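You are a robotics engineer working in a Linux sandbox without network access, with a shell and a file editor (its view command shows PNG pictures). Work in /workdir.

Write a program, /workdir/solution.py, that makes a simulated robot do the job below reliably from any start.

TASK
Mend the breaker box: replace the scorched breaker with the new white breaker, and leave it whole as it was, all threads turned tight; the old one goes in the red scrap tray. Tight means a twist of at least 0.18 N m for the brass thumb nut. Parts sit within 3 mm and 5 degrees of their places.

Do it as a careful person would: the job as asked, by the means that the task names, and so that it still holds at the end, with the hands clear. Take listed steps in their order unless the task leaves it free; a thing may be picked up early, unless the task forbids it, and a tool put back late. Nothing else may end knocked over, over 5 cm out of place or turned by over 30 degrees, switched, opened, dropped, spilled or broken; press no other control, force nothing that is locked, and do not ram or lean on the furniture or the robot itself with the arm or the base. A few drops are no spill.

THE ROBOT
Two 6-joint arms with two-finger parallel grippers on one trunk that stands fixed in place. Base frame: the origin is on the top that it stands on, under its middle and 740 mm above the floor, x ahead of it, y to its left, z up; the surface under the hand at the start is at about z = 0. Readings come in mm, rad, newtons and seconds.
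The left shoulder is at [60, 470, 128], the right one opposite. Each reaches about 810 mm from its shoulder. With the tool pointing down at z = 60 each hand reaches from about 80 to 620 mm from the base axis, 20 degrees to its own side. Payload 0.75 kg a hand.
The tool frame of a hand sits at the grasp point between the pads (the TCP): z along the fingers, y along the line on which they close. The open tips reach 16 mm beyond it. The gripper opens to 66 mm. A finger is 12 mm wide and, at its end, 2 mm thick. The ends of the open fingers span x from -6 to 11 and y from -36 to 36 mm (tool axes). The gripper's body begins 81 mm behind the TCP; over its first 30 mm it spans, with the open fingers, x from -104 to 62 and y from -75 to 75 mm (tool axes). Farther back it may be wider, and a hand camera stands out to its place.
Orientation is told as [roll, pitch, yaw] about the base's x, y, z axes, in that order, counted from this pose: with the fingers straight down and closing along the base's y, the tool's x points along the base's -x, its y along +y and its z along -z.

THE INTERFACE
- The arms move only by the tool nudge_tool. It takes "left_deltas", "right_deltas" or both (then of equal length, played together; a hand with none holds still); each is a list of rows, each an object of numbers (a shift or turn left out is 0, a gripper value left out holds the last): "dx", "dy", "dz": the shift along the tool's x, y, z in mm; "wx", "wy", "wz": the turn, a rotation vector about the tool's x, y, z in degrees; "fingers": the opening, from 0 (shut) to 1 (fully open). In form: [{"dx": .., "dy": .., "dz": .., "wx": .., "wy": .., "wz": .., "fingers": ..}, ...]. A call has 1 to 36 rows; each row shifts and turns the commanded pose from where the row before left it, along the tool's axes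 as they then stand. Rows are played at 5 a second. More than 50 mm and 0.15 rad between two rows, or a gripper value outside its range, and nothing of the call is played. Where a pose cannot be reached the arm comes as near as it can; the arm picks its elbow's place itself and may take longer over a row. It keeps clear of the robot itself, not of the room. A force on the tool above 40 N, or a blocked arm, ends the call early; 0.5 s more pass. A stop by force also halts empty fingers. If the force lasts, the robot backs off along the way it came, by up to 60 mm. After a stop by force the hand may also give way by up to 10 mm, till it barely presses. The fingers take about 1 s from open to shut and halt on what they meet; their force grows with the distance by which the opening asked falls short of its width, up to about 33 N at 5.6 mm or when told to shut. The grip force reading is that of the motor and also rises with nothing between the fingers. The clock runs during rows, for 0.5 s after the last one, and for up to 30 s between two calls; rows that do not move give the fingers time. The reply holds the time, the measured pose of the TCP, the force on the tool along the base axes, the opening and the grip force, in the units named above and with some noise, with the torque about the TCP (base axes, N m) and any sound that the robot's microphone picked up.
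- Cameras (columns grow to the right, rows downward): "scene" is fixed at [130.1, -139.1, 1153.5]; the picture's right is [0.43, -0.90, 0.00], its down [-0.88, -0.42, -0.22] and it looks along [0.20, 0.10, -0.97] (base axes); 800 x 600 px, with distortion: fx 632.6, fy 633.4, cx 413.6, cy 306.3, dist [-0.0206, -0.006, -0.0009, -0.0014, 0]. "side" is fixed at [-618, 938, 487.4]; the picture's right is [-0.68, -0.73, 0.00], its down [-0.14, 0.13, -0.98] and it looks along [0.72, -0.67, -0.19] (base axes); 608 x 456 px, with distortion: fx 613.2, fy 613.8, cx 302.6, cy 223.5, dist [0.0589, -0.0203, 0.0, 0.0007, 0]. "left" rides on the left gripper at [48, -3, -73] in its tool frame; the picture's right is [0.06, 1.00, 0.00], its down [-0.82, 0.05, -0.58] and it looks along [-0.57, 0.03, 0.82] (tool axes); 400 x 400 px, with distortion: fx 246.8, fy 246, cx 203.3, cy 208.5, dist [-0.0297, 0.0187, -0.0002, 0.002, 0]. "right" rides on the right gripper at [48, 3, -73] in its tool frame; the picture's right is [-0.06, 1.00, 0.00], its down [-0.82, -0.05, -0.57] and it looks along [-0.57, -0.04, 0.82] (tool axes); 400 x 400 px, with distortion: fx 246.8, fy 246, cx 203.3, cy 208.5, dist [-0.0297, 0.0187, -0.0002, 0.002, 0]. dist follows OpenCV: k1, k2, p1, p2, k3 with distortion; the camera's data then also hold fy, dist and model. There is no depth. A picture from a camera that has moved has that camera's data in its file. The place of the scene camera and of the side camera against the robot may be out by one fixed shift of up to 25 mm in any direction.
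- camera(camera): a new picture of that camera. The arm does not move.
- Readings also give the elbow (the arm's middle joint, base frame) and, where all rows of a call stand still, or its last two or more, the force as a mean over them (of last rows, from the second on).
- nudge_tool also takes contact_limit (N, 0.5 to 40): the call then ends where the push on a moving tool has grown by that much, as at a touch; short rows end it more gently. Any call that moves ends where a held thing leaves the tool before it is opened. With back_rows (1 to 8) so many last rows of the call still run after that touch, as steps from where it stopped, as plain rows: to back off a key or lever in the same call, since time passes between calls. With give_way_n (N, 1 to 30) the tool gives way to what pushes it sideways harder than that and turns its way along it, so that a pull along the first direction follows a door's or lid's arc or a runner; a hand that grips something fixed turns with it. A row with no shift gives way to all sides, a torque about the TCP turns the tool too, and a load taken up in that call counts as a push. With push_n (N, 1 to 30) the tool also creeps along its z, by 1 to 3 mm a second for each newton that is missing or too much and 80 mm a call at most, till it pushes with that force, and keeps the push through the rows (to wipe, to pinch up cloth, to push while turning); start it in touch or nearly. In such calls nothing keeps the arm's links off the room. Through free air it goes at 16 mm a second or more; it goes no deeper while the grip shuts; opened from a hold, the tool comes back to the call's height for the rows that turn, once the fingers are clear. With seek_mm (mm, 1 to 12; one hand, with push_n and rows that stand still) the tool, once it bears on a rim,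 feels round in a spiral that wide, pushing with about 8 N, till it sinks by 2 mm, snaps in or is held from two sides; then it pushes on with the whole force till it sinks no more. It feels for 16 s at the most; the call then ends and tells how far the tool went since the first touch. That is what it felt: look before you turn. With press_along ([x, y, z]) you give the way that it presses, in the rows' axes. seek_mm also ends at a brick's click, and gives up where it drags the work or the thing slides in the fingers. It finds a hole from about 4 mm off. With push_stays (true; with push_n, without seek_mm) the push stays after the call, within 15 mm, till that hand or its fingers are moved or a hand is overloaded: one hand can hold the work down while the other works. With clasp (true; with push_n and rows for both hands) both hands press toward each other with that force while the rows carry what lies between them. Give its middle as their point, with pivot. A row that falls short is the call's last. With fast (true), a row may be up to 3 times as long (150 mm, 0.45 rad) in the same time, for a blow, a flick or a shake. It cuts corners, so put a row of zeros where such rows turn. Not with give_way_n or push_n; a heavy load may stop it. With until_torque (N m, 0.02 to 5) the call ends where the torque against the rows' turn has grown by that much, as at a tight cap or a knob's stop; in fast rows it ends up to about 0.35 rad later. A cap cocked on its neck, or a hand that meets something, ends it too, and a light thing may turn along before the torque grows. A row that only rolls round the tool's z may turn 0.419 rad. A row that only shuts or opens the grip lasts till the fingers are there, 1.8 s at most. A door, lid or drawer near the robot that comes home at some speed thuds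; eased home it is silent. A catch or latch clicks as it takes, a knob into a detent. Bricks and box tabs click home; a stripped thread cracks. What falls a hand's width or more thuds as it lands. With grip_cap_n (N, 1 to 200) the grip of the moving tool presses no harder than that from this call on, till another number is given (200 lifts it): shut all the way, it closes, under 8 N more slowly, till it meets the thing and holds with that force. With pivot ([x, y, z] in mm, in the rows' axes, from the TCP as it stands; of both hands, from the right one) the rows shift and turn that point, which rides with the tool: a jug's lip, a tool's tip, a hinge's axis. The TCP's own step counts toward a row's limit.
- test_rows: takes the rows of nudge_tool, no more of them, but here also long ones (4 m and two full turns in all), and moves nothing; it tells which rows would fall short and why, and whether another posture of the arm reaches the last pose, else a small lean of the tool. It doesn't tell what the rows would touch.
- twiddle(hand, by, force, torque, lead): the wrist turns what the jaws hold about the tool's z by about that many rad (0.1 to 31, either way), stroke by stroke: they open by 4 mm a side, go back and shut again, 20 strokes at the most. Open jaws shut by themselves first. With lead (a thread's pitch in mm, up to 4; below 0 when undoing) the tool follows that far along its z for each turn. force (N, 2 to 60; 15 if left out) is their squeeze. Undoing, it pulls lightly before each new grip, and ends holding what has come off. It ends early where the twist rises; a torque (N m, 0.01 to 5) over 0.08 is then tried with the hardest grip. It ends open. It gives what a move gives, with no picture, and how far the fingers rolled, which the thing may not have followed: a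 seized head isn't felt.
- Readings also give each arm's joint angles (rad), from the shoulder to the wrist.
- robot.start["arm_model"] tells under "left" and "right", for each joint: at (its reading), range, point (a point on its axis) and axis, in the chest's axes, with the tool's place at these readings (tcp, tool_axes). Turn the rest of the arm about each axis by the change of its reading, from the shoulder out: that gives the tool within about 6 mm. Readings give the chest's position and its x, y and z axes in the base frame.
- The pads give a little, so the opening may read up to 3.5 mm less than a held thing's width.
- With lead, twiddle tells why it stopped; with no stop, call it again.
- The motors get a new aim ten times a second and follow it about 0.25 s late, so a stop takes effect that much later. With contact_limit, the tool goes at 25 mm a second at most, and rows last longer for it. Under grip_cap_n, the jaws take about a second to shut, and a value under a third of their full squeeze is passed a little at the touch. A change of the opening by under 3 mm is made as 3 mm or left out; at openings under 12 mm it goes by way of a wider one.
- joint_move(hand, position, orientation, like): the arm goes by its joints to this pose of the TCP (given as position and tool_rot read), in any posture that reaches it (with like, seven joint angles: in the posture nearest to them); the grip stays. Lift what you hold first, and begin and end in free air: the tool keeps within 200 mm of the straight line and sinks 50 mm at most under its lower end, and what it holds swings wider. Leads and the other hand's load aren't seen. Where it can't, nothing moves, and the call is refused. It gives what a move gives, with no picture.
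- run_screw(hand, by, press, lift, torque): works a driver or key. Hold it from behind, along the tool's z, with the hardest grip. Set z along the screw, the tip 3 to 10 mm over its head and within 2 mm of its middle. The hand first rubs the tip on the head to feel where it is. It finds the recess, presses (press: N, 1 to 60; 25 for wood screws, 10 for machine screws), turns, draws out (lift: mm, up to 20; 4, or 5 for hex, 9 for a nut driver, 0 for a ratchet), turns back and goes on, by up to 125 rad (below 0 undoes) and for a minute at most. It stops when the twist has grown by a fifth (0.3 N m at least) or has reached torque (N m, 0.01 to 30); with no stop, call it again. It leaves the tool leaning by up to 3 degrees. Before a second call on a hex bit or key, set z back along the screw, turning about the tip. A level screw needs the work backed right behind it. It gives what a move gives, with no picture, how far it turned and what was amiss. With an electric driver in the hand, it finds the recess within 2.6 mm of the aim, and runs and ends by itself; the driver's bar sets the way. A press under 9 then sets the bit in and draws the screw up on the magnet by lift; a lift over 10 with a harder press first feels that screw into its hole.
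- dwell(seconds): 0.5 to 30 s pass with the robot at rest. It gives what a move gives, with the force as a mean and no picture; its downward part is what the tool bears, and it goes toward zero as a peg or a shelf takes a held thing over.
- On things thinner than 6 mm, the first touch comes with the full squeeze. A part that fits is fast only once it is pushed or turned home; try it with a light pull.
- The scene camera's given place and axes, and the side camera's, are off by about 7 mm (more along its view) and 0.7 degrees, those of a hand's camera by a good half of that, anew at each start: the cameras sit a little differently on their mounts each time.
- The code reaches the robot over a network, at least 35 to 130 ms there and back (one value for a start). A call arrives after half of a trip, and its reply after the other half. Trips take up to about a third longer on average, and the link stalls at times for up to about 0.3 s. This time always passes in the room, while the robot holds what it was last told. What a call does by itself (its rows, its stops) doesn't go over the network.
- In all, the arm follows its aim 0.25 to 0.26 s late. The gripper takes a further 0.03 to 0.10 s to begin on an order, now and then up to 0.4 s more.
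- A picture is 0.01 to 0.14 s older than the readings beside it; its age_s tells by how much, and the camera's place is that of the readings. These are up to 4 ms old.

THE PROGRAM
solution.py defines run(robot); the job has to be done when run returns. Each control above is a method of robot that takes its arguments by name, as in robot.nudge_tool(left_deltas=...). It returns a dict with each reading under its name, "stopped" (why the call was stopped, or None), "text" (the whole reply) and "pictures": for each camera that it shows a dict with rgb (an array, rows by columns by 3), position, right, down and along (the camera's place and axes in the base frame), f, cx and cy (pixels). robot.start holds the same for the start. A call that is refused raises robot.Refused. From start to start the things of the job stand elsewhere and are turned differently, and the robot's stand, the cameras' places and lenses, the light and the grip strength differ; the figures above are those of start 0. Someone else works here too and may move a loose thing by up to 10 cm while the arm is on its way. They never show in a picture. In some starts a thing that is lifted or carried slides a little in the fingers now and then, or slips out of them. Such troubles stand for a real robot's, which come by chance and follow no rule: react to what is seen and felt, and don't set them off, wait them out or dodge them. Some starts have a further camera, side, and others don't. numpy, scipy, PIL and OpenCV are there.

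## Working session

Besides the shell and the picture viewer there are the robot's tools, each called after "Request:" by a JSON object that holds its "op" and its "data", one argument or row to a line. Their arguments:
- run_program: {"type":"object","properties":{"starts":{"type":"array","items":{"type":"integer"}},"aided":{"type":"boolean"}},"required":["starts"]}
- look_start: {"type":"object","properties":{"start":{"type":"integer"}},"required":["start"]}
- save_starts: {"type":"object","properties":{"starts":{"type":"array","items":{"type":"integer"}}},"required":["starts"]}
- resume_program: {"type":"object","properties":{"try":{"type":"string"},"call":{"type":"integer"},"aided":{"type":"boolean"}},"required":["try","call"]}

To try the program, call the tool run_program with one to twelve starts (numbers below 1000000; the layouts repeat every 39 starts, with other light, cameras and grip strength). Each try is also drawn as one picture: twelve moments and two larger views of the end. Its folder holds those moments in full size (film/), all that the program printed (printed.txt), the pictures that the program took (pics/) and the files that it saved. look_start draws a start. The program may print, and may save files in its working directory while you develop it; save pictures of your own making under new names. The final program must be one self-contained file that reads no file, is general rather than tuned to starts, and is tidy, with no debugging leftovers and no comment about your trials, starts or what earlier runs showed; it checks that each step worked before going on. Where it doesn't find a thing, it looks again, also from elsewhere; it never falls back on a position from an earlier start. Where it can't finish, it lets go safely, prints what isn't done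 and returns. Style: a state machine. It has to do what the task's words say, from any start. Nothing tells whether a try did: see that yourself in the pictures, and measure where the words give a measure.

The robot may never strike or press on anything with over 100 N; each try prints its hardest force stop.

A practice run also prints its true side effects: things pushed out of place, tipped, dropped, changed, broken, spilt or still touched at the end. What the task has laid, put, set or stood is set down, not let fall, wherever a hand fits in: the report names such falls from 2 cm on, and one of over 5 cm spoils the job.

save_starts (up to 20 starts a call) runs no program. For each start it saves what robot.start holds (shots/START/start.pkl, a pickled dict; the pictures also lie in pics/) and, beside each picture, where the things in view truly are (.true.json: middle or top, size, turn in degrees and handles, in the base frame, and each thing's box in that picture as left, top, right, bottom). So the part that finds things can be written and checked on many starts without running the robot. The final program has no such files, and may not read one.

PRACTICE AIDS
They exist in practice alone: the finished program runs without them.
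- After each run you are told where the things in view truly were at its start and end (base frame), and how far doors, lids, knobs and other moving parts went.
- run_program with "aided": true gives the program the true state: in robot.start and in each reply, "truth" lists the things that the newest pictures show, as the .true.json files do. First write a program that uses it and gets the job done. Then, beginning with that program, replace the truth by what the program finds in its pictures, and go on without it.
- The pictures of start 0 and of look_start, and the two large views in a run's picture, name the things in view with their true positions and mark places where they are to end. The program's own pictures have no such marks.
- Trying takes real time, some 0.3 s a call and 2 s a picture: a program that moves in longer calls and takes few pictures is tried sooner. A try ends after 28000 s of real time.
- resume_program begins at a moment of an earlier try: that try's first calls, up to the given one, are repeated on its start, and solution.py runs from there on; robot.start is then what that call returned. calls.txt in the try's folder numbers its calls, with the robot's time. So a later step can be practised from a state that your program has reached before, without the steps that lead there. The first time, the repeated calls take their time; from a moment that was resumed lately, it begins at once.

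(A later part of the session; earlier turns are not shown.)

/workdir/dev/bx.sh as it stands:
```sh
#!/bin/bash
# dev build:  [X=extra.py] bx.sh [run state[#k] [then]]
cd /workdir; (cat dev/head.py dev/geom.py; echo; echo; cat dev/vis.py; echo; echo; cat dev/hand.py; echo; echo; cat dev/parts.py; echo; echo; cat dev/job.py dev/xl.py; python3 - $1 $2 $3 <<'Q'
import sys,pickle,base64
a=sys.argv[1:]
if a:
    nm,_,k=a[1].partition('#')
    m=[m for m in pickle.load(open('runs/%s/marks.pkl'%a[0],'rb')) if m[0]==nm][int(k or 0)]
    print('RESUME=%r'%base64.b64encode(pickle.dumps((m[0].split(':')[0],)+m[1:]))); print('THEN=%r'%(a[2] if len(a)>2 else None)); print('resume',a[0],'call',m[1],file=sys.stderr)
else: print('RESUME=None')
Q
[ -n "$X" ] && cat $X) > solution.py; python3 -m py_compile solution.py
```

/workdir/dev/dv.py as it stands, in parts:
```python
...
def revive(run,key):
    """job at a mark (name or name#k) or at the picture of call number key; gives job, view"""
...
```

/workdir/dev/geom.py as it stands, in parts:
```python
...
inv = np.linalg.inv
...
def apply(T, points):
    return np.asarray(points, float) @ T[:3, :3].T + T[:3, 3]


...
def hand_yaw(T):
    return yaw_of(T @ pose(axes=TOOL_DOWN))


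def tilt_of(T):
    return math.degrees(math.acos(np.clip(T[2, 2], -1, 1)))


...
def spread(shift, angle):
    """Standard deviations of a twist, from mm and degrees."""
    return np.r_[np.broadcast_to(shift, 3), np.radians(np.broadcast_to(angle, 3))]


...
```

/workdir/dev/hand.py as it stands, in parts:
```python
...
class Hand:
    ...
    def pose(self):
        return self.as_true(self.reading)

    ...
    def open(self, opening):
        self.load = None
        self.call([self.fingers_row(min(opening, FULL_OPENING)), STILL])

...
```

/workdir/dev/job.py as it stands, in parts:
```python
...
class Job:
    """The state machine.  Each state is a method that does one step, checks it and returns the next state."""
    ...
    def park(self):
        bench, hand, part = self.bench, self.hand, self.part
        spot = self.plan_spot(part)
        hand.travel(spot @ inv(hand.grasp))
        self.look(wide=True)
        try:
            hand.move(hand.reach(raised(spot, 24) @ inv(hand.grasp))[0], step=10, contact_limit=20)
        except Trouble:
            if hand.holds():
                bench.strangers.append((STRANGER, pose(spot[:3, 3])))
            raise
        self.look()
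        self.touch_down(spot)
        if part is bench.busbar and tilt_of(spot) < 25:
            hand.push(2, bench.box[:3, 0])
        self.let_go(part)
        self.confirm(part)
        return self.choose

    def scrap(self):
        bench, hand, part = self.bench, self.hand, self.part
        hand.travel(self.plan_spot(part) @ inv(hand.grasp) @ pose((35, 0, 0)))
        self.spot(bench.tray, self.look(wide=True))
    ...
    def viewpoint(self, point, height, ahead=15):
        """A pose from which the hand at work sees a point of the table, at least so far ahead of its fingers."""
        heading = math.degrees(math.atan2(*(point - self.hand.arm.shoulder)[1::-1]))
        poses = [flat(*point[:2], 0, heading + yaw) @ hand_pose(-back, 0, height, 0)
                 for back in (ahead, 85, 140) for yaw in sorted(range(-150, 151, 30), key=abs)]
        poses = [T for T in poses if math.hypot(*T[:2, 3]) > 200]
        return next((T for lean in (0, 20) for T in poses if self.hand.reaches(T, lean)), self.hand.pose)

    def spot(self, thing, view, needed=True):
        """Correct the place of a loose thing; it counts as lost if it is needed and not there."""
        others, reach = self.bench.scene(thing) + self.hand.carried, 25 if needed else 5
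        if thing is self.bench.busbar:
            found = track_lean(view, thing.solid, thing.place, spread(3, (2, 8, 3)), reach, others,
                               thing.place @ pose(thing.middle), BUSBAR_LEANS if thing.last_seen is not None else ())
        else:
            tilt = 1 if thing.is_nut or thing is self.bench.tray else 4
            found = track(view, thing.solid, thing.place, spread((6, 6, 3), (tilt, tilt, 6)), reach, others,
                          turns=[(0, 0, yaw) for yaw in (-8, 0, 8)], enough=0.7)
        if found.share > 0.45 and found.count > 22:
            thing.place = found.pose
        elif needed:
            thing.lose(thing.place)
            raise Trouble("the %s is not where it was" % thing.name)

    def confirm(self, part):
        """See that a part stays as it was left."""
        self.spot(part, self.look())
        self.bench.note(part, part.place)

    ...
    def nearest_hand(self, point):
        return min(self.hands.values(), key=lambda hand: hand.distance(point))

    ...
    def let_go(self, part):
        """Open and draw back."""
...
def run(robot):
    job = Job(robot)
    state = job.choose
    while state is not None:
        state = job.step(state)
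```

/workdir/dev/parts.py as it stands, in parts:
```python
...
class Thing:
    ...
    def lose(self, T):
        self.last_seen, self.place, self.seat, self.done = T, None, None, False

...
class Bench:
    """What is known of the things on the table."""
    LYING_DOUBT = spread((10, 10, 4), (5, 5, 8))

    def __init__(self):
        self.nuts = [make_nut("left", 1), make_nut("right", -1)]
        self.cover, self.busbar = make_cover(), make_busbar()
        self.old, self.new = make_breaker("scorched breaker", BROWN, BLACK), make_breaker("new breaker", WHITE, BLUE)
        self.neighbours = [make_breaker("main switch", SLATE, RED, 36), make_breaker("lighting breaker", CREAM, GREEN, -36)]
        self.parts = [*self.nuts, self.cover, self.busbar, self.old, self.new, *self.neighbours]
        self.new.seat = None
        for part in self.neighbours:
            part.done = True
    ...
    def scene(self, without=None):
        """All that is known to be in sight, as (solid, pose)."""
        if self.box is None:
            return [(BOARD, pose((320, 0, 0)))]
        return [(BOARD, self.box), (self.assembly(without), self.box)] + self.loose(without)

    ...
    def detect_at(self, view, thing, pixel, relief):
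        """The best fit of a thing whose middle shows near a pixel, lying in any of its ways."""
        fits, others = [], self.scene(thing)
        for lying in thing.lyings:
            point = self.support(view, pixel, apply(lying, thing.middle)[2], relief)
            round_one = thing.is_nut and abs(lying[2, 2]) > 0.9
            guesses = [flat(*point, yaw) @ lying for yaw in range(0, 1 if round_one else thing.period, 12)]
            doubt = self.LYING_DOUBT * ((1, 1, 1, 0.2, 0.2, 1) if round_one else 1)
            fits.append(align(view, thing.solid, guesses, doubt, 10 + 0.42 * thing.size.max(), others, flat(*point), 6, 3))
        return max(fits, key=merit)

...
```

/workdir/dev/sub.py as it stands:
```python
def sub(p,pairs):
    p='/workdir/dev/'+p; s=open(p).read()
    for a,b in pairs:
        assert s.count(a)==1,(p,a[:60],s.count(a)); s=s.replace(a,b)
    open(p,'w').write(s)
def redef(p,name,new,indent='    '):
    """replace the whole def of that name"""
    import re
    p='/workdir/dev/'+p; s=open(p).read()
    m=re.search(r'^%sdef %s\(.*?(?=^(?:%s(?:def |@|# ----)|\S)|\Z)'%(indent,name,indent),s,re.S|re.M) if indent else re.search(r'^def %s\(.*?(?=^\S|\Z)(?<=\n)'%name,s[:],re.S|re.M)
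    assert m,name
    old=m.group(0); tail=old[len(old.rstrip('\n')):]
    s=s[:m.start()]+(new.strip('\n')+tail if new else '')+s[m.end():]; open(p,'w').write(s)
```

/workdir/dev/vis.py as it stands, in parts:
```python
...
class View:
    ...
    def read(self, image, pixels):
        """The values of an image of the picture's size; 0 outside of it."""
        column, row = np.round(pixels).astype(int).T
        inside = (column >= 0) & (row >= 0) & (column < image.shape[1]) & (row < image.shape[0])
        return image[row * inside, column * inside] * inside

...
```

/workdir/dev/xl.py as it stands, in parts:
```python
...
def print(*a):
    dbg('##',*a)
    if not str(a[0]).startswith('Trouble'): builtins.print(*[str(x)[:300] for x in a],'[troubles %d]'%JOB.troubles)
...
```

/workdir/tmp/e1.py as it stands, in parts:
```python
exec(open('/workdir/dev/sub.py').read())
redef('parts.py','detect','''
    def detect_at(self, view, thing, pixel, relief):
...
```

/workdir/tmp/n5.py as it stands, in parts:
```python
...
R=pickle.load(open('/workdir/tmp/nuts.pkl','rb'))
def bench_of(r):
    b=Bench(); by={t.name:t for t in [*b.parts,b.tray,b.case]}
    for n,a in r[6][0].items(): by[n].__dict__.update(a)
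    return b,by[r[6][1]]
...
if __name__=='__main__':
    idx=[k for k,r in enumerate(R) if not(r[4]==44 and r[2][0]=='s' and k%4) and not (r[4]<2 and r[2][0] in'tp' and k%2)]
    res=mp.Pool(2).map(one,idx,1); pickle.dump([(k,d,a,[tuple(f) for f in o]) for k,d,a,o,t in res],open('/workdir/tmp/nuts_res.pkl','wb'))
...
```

```bash
cd /workdir; cat > tmp/e2.py <<'E'
exec(open('/workdir/dev/sub.py').read())
sub('parts.py',[
("""            doubt = self.LYING_DOUBT * ((1, 1, 1, 0.2, 0.2, 1) if round_one else 1)
""",""),
("""        fits, others = [], self.scene(thing)
""","""        fits, others, doubt = [], self.scene(thing), self.NUT_DOUBT if thing.is_nut else self.LYING_DOUBT
"""),
("""    LYING_DOUBT = spread((10, 10, 4), (5, 5, 8))
""","""    LYING_DOUBT = spread((10, 10, 4), (5, 5, 8))
    NUT_DOUBT = spread((10, 10, 4), (1.3, 1.3, 8))
"""),
])
E
python3 tmp/e2.py; sed -i 's/idx=\[k for k,r in enumerate(R) if /idx=[k for k,r in enumerate(R) if np.linalg.norm(r[3]-r[5].eye)<400 and /' tmp/n5.py;  python3 tmp/n5.py v > tmp/n5.txt; grep -c . tmp/n5.txt; grep -E "true +(44|90|180)| s true|WRONG" tmp/n5.txt | cut -c1-130
```

```text
115
 10 1s10:709 t true   0 d 98 a22 0.00/0.04(0) 0.01/0.09(44) 0.01/0.06(90) 0.03/0.11(179) WRONG
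172 3s37:682 t true   0 d127 a 4 0.69/0.94(0) 0.40/0.55(43) 0.18/0.34(89) 0.74/1.00(178) WRONG
179 3s37:724 s true   0 d198 a17 0.61/0.81(0) 0.50/0.66(43) 0.40/0.56(89) 0.32/0.46(179) 
176 3s37:710 s true   0 d198 a17 0.62/0.81(0) 0.51/0.67(43) 0.37/0.52(89) 0.32/0.46(179) 
  7 1s10:701 s true   0 d200 a19 0.67/0.86(0) 0.46/0.61(43) 0.38/0.53(89) 0.36/0.50(179) 
170 3s37:676 s true   0 d200 a17 0.61/0.80(0) 0.47/0.63(43) 0.42/0.58(89) 0.32/0.46(179) 
112 2s21:684 s true   0 d203 a18 0.62/0.83(0) 0.51/0.67(43) 0.44/0.60(88) 0.32/0.47(179) 
169 3s37:673 s true   0 d222 a10 0.55/0.78(0) 0.30/0.49(43) 0.28/0.42(89) 0.32/0.51(179) 
175 3s37:707 s true   0 d225 a19 0.69/0.85(1) 0.57/0.73(42) 0.44/0.59(88) 0.46/0.59(178) 
178 3s37:721 s true   0 d227 a15 0.60/0.81(0) 0.48/0.63(43) 0.44/0.60(89) 0.39/0.55(178) 
  6 1s10:699 s true   0 d240 a22 0.50/0.66(0) 0.34/0.49(43) 0.15/0.30(89) 0.26/0.38(178) 
130 2s22:894 t true  44 d 97 a31 0.18/0.31(0) 0.68/0.85(45) 0.23/0.34(89) 0.23/0.33(179) 
129 2s22:890 t true  44 d120 a23 0.35/0.50(1) 0.68/0.83(45) 0.43/0.54(89) 0.31/0.42(178) 
128 2s22:888 t true  44 d147 a19 0.30/0.48(1) 0.72/0.89(45) 0.23/0.38(90) 0.29/0.43(178) 
 72 2s17:804 t true  44 d150 a10 0.37/0.56(0) 0.74/0.93(44) 0.32/0.50(89) 0.35/0.55(179) 
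 68 2s17:786 s true  44 d193 a17 0.26/0.42(0) 0.73/0.90(45) 0.51/0.66(87) 0.22/0.36(179) 
 88 2s17:869 s true  44 d193 a19 0.25/0.41(0) 0.76/0.92(45) 0.40/0.54(89) 0.20/0.33(179) 
104 2s17:933 s true  44 d194 a19 0.31/0.46(0) 0.75/0.91(45) 0.40/0.53(88) 0.23/0.35(179) 
 92 2s17:885 s true  44 d194 a19 0.27/0.43(1) 0.76/0.93(45) 0.45/0.60(88) 0.25/0.38(178) 
 80 2s17:837 s true  44 d194 a19 0.24/0.40(0) 0.80/0.96(45) 0.50/0.65(88) 0.26/0.39(179) 
 96 2s17:901 s true  44 d194 a19 0.23/0.38(0) 0.73/0.90(44) 0.35/0.49(88) 0.21/0.34(179) 
100 2s17:917 s true  44 d195 a19 0.22/0.37(0) 0.78/0.95(45) 0.44/0.60(88) 0.24/0.37(178) 
 84 2s17:853 s true  44 d195 a19 0.25/0.41(0) 0.80/0.97(44) 0.48/0.63(87) 0.26/0.40(179) 
 76 2s17:821 s true  44 d197 a18 0.27/0.43(0) 0.80/0.97(44) 0.44/0.59(87) 0.25/0.39(179) 
 64 2s17:753 s true  44 d199 a18 0.27/0.43(0) 0.77/0.94(44) 0.45/0.60(88) 0.26/0.40(178) 
 52 2s17:665 s true  44 d199 a19 0.25/0.41(0) 0.79/0.95(44) 0.50/0.66(87) 0.33/0.48(179) 
 56 2s17:700 s true  44 d213 a14 0.32/0.49(0) 0.75/0.94(44) 0.45/0.60(89) 0.26/0.42(179) 
 48 2s17:648 s true  44 d214 a17 0.22/0.38(0) 0.70/0.87(44) 0.49/0.66(89) 0.22/0.38(179) 
 60 2s17:736 s true  44 d215 a16 0.27/0.43(1) 0.78/0.96(44) 0.50/0.66(88) 0.23/0.37(179) 
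 40 2s17:598 s true  44 d220 a14 0.28/0.45(1) 0.74/0.91(45) 0.46/0.62(89) 0.29/0.46(178) 
 36 2s17:565 s true  44 d223 a24 0.35/0.50(0) 0.77/0.93(44) 0.41/0.56(88) 0.36/0.48(179) 
124 2s22:873 s true  44 d223 a17 0.30/0.46(0) 0.80/0.97(44) 0.50/0.67(89) 0.29/0.45(179) 
 44 2s17:615 s true  44 d225 a24 0.34/0.49(0) 0.69/0.85(45) 0.30/0.44(89) 0.34/0.46(179) 
 32 2s17:548 s true  44 d227 a19 0.29/0.46(1) 0.76/0.92(44) 0.47/0.62(88) 0.30/0.45(179) 
197 3s37:814 t true  90 d 89 a 4 0.12/0.28(0) 0.15/0.28(44) 0.58/0.84(90) 0.10/0.25(179) 
185 3s37:761 t true  90 d110 a20 0.26/0.40(0) 0.36/0.51(43) 0.53/0.65(90) 0.25/0.35(179) 
149 3s36:317 p true  90 d111 a67 0.31/0.45(0) 0.33/0.49(44) 0.33/0.48(90) 0.24/0.35(178) WRONG
189 3s37:777 t true  90 d114 a 7 0.11/0.24(0) 0.24/0.39(44) 0.34/0.52(91) 0.09/0.19(179) 
196 3s37:807 t true  90 d114 a 8 0.10/0.22(0) 0.21/0.35(44) 0.41/0.57(90) 0.11/0.23(179) 
183 3s37:754 p true  90 d123 a76 0.00/0.00(0) 0.00/0.00(43) 0.00/0.00(89) 0.00/0.00(180) WRONG
150 3s36:322 t true  90 d145 a13 0.25/0.41(0) 0.30/0.44(43) 0.45/0.59(89) 0.23/0.38(179) 
184 3s37:759 t true  90 d147 a17 0.16/0.30(0) 0.41/0.57(44) 0.48/0.61(89) 0.15/0.27(179) 
188 3s37:775 t true  90 d149 a13 0.12/0.25(0) 0.36/0.51(44) 0.46/0.63(90) 0.10/0.22(179) 
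195 3s37:805 t true  90 d150 a13 0.12/0.25(0) 0.36/0.51(43) 0.50/0.68(90) 0.15/0.28(179) 
192 3s37:791 t true  90 d153 a13 0.10/0.23(0) 0.36/0.51(43) 0.48/0.65(89) 0.13/0.25(179) 
194 3s37:801 s true  90 d192 a18 0.13/0.24(0) 0.26/0.40(44) 0.63/0.79(87) 0.22/0.35(179) 
191 3s37:787 s true  90 d193 a18 0.10/0.20(0) 0.24/0.37(44) 0.64/0.80(87) 0.15/0.27(179) 
187 3s37:771 s true  90 d194 a19 0.19/0.31(0) 0.25/0.39(44) 0.58/0.74(88) 0.15/0.27(179) 
159 3s36:816 s true  90 d207 a 5 0.21/0.50(0) 0.34/0.69(43) 0.69/0.97(92) 0.19/0.47(179) 
162 3s36:931 s true  90 d210 a 5 0.28/0.62(0) 0.28/0.62(44) 0.67/0.98(92) 0.17/0.44(179) 
186 3s37:768 s true  90 d220 a14 0.14/0.28(0) 0.23/0.38(44) 0.68/0.85(88) 0.14/0.28(179) 
190 3s37:784 s true  90 d224 a15 0.11/0.24(0) 0.32/0.46(44) 0.70/0.87(88) 0.14/0.27(179) 
193 3s37:798 s true  90 d225 a16 0.14/0.26(0) 0.35/0.49(43) 0.68/0.84(88) 0.18/0.31(179) 
143 3s36:274 t true 180 d 86 a 5 0.44/0.67(0) 0.25/0.39(43) 0.11/0.26(90) 0.51/0.75(179) 
139 3s36:242 t true 180 d 86 a 4 0.46/0.69(0) 0.20/0.34(44) 0.20/0.39(89) 0.53/0.76(179) 
148 3s36:297 t true 180 d 86 a 5 0.49/0.72(0) 0.19/0.32(43) 0.19/0.38(89) 0.54/0.78(179) 
138 3s36:237 t true 180 d109 a 4 0.50/0.74(0) 0.21/0.35(43) 0.19/0.38(89) 0.65/0.90(179) 
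142 3s36:271 t true 180 d111 a 4 0.50/0.74(0) 0.21/0.35(43) 0.22/0.41(89) 0.64/0.89(179) 
147 3s36:294 t true 180 d112 a 0 0.53/0.76(0) 0.23/0.37(43) 0.19/0.36(89) 0.65/0.90(179) 
136 3s36:230 p true 180 d115 a 3 0.50/0.74(0) 0.25/0.39(44) 0.21/0.38(89) 0.65/0.90(179) 
140 3s36:264 p true 180 d116 a 5 0.51/0.75(0) 0.26/0.40(43) 0.22/0.38(89) 0.65/0.90(179) 
146 3s36:292 t true 180 d139 a 5 0.59/0.81(0) 0.27/0.42(43) 0.19/0.32(89) 0.69/0.91(179) 
137 3s36:235 t true 180 d139 a 8 0.41/0.64(0) 0.28/0.43(44) 0.37/0.53(90) 0.63/0.85(179) 
141 3s36:269 t true 180 d143 a 7 0.49/0.69(0) 0.33/0.49(44) 0.26/0.45(89) 0.65/0.87(179) 
145 3s36:288 s true 180 d193 a19 0.45/0.68(0) 0.32/0.46(42) 0.45/0.60(89) 0.71/0.91(179) 
144 3s36:285 s true 180 d223 a17 0.46/0.69(0) 0.32/0.45(43) 0.41/0.57(89) 0.70/0.91(179) 
```

```bash
cd /workdir; cat > tmp/e3.py <<'E'
exec(open('/workdir/dev/sub.py').read())
sub('job.py',[
("""            tilt = 1 if thing.is_nut or thing is self.bench.tray else 4
            found = track(view, thing.solid, thing.place, spread((6, 6, 3), (tilt, tilt, 6)), reach, others,
                          turns=[(0, 0, yaw) for yaw in (-8, 0, 8)], enough=0.7)
""","""            tilt = 1 if (thing.is_nut or thing is self.bench.tray) and tilt_of(thing.place) < 25 else 4
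            found = track(view, thing.solid, thing.place, spread((6, 6, 3), (tilt, tilt, 6)), reach, others,
                          pose(apply(thing.place, thing.middle)), [(0, 0, yaw) for yaw in (-8, 0, 8)])
"""),
("""        self.let_go(part)
        self.confirm(part)
        return self.choose
""","""        self.let_go(part)
        if tilt_of(spot) < 25:
            self.confirm(part)
        else:
            part.lose(part.place)                              # it may roll or topple
        return self.choose
"""),
])
E
python3 tmp/e3.py; cat > tmp/n6.py <<'E'
exec(open('/workdir/tmp/n5.py').read().split("if __name__")[0])
def two(k):
    r=R[k]; run,i,st,c,tilt,v,_=r; b,nut=bench_of(r)
    if nut.place is None: return ''
    j=Job.__new__(Job); j.bench=b; j.hand=type('H',(),{'carried':[]})(); T=nut.place
    global track
    t=track; out=[]
    def tr(*a,**k): f=t(*a,**k); out.append(f); return f
    track=tr
    try: j.spot(nut,v)
    except Trouble: pass
    track=t; f=out[0]
    return '%s:%d %s true %d d%.0f was %.0f -> %.2f %d tilt %.0f moved %s'%(run[2:],i,st[0],tilt,np.linalg.norm(c-v.eye),tilt_of(T),f.share,f.count,tilt_of(f.pose),apply(f.pose,nut.middle)-apply(T,nut.middle))
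idx=[k for k,r in enumerate(R) if r[2][0]=='t' and r[4]>20]
print('\n'.join(mp.Pool(2).map(two,idx,1)))
E
python3 tmp/n6.py; cat tmp/smoke.py | head -40
```

```text
2_start17:804 t true 44 d150 was 85 -> 0.51 56 tilt 83 moved [2.8 3.5 1.8]
2_start22:888 t true 44 d147 was 45 -> 0.80 96 tilt 45 moved [-1.3  0.3  1.5]
2_start22:890 t true 44 d120 was 45 -> 0.86 104 tilt 45 moved [-1.5  0.4  3.6]
2_start22:894 t true 44 d97 was 44 -> 0.84 98 tilt 45 moved [-1.6 -0.   2.3]
3_start36:235 t true 180 d139 was 180 -> 0.86 75 tilt 180 moved [1.5 0.8 0.6]
3_start36:237 t true 180 d109 was 180 -> 0.89 64 tilt 179 moved [-0.4 -0.1  0.9]
3_start36:242 t true 180 d86 was 180 -> 0.75 54 tilt 179 moved [-0.4 -0.2 -0.6]
3_start36:269 t true 180 d143 was 180 -> 0.89 75 tilt 179 moved [ 0.1 -0.2 -0.3]
3_start36:271 t true 180 d111 was 180 -> 0.90 65 tilt 179 moved [-0.5 -0.1  0.2]
3_start36:274 t true 180 d86 was 180 -> 0.72 52 tilt 179 moved [-0.4 -0.  -0.6]
3_start36:292 t true 180 d139 was 178 -> 0.91 75 tilt 179 moved [0.5 2.1 1.5]
3_start36:294 t true 180 d112 was 179 -> 0.92 66 tilt 179 moved [-0.4  0.2  0.2]
3_start36:297 t true 180 d86 was 179 -> 0.79 57 tilt 178 moved [-0.3 -0.1 -0.9]
3_start36:322 t true 90 d145 was 99 -> 0.48 74 tilt 94 moved [-18.4  -0.2  -3.2]
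3_start37:759 t true 90 d147 was 96 -> 0.42 39 tilt 97 moved [ 4.9  1.2 -1.4]
3_start37:761 t true 90 d110 was 96 -> 0.41 38 tilt 97 moved [-1.3  0.1  1.1]
3_start37:775 t true 90 d149 was 85 -> 0.66 70 tilt 91 moved [-2.1 -1.6  2.8]
3_start37:777 t true 90 d114 was 85 -> 0.59 56 tilt 94 moved [-0.8  0.8 -0.9]
3_start37:791 t true 90 d153 was 85 -> 0.64 67 tilt 90 moved [-0.8 -4.7  1.8]
3_start37:805 t true 90 d150 was 85 -> 0.66 69 tilt 91 moved [-1.6 -2.1  3. ]
3_start37:807 t true 90 d114 was 85 -> 0.60 56 tilt 95 moved [0.1 0.2 0.6]
3_start37:814 t true 90 d89 was 85 -> 0.82 54 tilt 91 moved [0.4 1.1 3.1]
exec(open('/workdir/dev/dv.py').read())
# offline smoke test of the planners
for run,key in (('022_start17','take:right#3'),('022_start17','take:right#4'),('022_start18','take:right#1'),('022_start18','take:busbar#1'),('022_start18','take:cover#1'),('022_start18','take:new'),('022_start22','take:left#2'),('022_start18','take:busbar')):
    try:
        j,_=revive(run,key); t0=time.time(); p=j.part
        if p.place is not None: print('place',p.place[:3,3],tilt_of(p.place))
        h,g,o=j.plan_grip(p); T=j.bench.pose_of(p)@g.pose
        print(run,key,h.side,g.lean,g.fitting,o,'tilt %.0f yaw %.0f cl %.2f'%(hand_tilt(T),hand_yaw(T),T[2,1]),'%.1fs'%(time.time()-t0))
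        h.grip,h.grasp,h.load=g,inv(g.pose),p; j.hand=h; p.seat=p.place=None; S=j.plan_spot(p); print('   spot',S[:3,3],tilt_of(S),hand_tilt(S@g.pose), h.slip())
    except Trouble as t: print(run,key,t)
j,_=revive('022_start18','take:cover#1'); log,marks=logof('022_start18')
i=[i for i,l in enumerate(log) if l['name']=='camera' and l['kw']['camera']=='scene'][0]
j,_=revive('022_start18','search:new'); b=j.bench.box.copy(); j.bench.case.place=pose((60,-70,0))@b@turned(z=12)
def ov():
    v=View(log[i]['rep']['pictures']['scene']); v.camera=j.scene_fix@v.camera; return v
j.overview=ov; t0=time.time(); j.check_box(); print(tw(inv(b)@j.bench.box),time.time()-t0)
```

```bash
cd /workdir; cat > tmp/smoke5.py <<'E'
exec(open('/workdir/dev/dv.py').read())
j,_=revive('023_start24','search:new')
for p,h,a in (((318,-45,0),257,15),((318,-45,0),227,15),((428,-365,0),190,15),((428,365,0),190,15),((320,120,12),167,15),((320,120,12),137,85),((100,-190,0),227,15),((90,0,0),167,15),((90,0,0),137,85),((180,-5,0),200,15),((520,0,0),167,15),((520,-450,0),167,15),((200,-330,0),137,85),((150,330,0),137,85),((700,0,0),167,15)):
    p=np.array(p,float); j.hand=j.nearest_hand(p); t0=time.time(); T=j.viewpoint(p,h,a)
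    v=apply(inv(T@j.hand.mount),[p])[0]
    print(p,h,a,j.hand.side,T[:3,3],round(hand_yaw(T)),'px',(v[:2]/v[2]*247+205).round(),'%.1fs'%(time.time()-t0))
E
python3 tmp/smoke5.py; python3 tmp/h.py nut 2>&1 | tail -5
```

```text
[318. -45.   0.] 257 15 right [310.2 -57.8 257. ] 59 px [203.  95.] 0.0s
[318. -45.   0.] 227 15 right [310.2 -57.8 227. ] 59 px [202. 101.] 0.0s
[ 428. -365.    0.] 190 15 right [ 413.6 -369.1  190. ] 16 px [202. 109.] 0.0s
[428. 365.   0.] 190 15 left [413.6 369.1 190. ] -16 px [202. 105.] 0.0s
[320. 120.  12.] 167 15 left [311.1 132.  167. ] -53 px [202. 115.] 0.0s
[320. 120.  12.] 137 85 left [269.3 188.2 137. ] -53 px [198. 198.] 0.0s
[ 100. -190.    0.] 227 15 right [  86.1 -195.6  227. ] 22 px [202. 101.] 0.0s
[90.  0.  0.] 167 15 right [206.6 -77.5 167. ] 146 px [210. 219.] 0.0s
[90.  0.  0.] 137 85 right [206.6 -77.5 137. ] 146 px [210. 235.] 0.0s
[180.  -5.   0.] 200 15 right [202.8 -86.9 200. ] 106 px [207. 167.] 0.0s
[520.   0.   0.] 167 15 right [ 422.1 -100.1  167. ] 46 px [210. 219.] 0.3s
[ 520. -450.    0.] 167 15 right [ 505.  -450.6  167. ] 2 px [202. 115.] 0.0s
[ 200. -330.    0.] 137 85 right [ 260.1 -390.1  137. ] 135 px [207. 194.] 0.0s
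[150. 330.   0.] 137 85 left [225.6 291.1 137. ] 153 px [198. 192.] 0.0s
[700.   0.   0.] 167 15 right [304.6 -60.6 226.3] 60 px [ 41. 256.] 6.8s
nut 154 mean [-0.  -0.1  0.6 -0.6] sd [0.9 0.7 1.  1.4] >2: [ 8  0 13] >3.5: [0 0 3 5] cpu/look 0.75
```

```bash
cd /workdir; for f in head geom vis hand parts job; do cp dev/$f.py dev/old/${f}_024.py; done; dev/bx.sh; wc -l solution.py
```

```text
1994 solution.py
```

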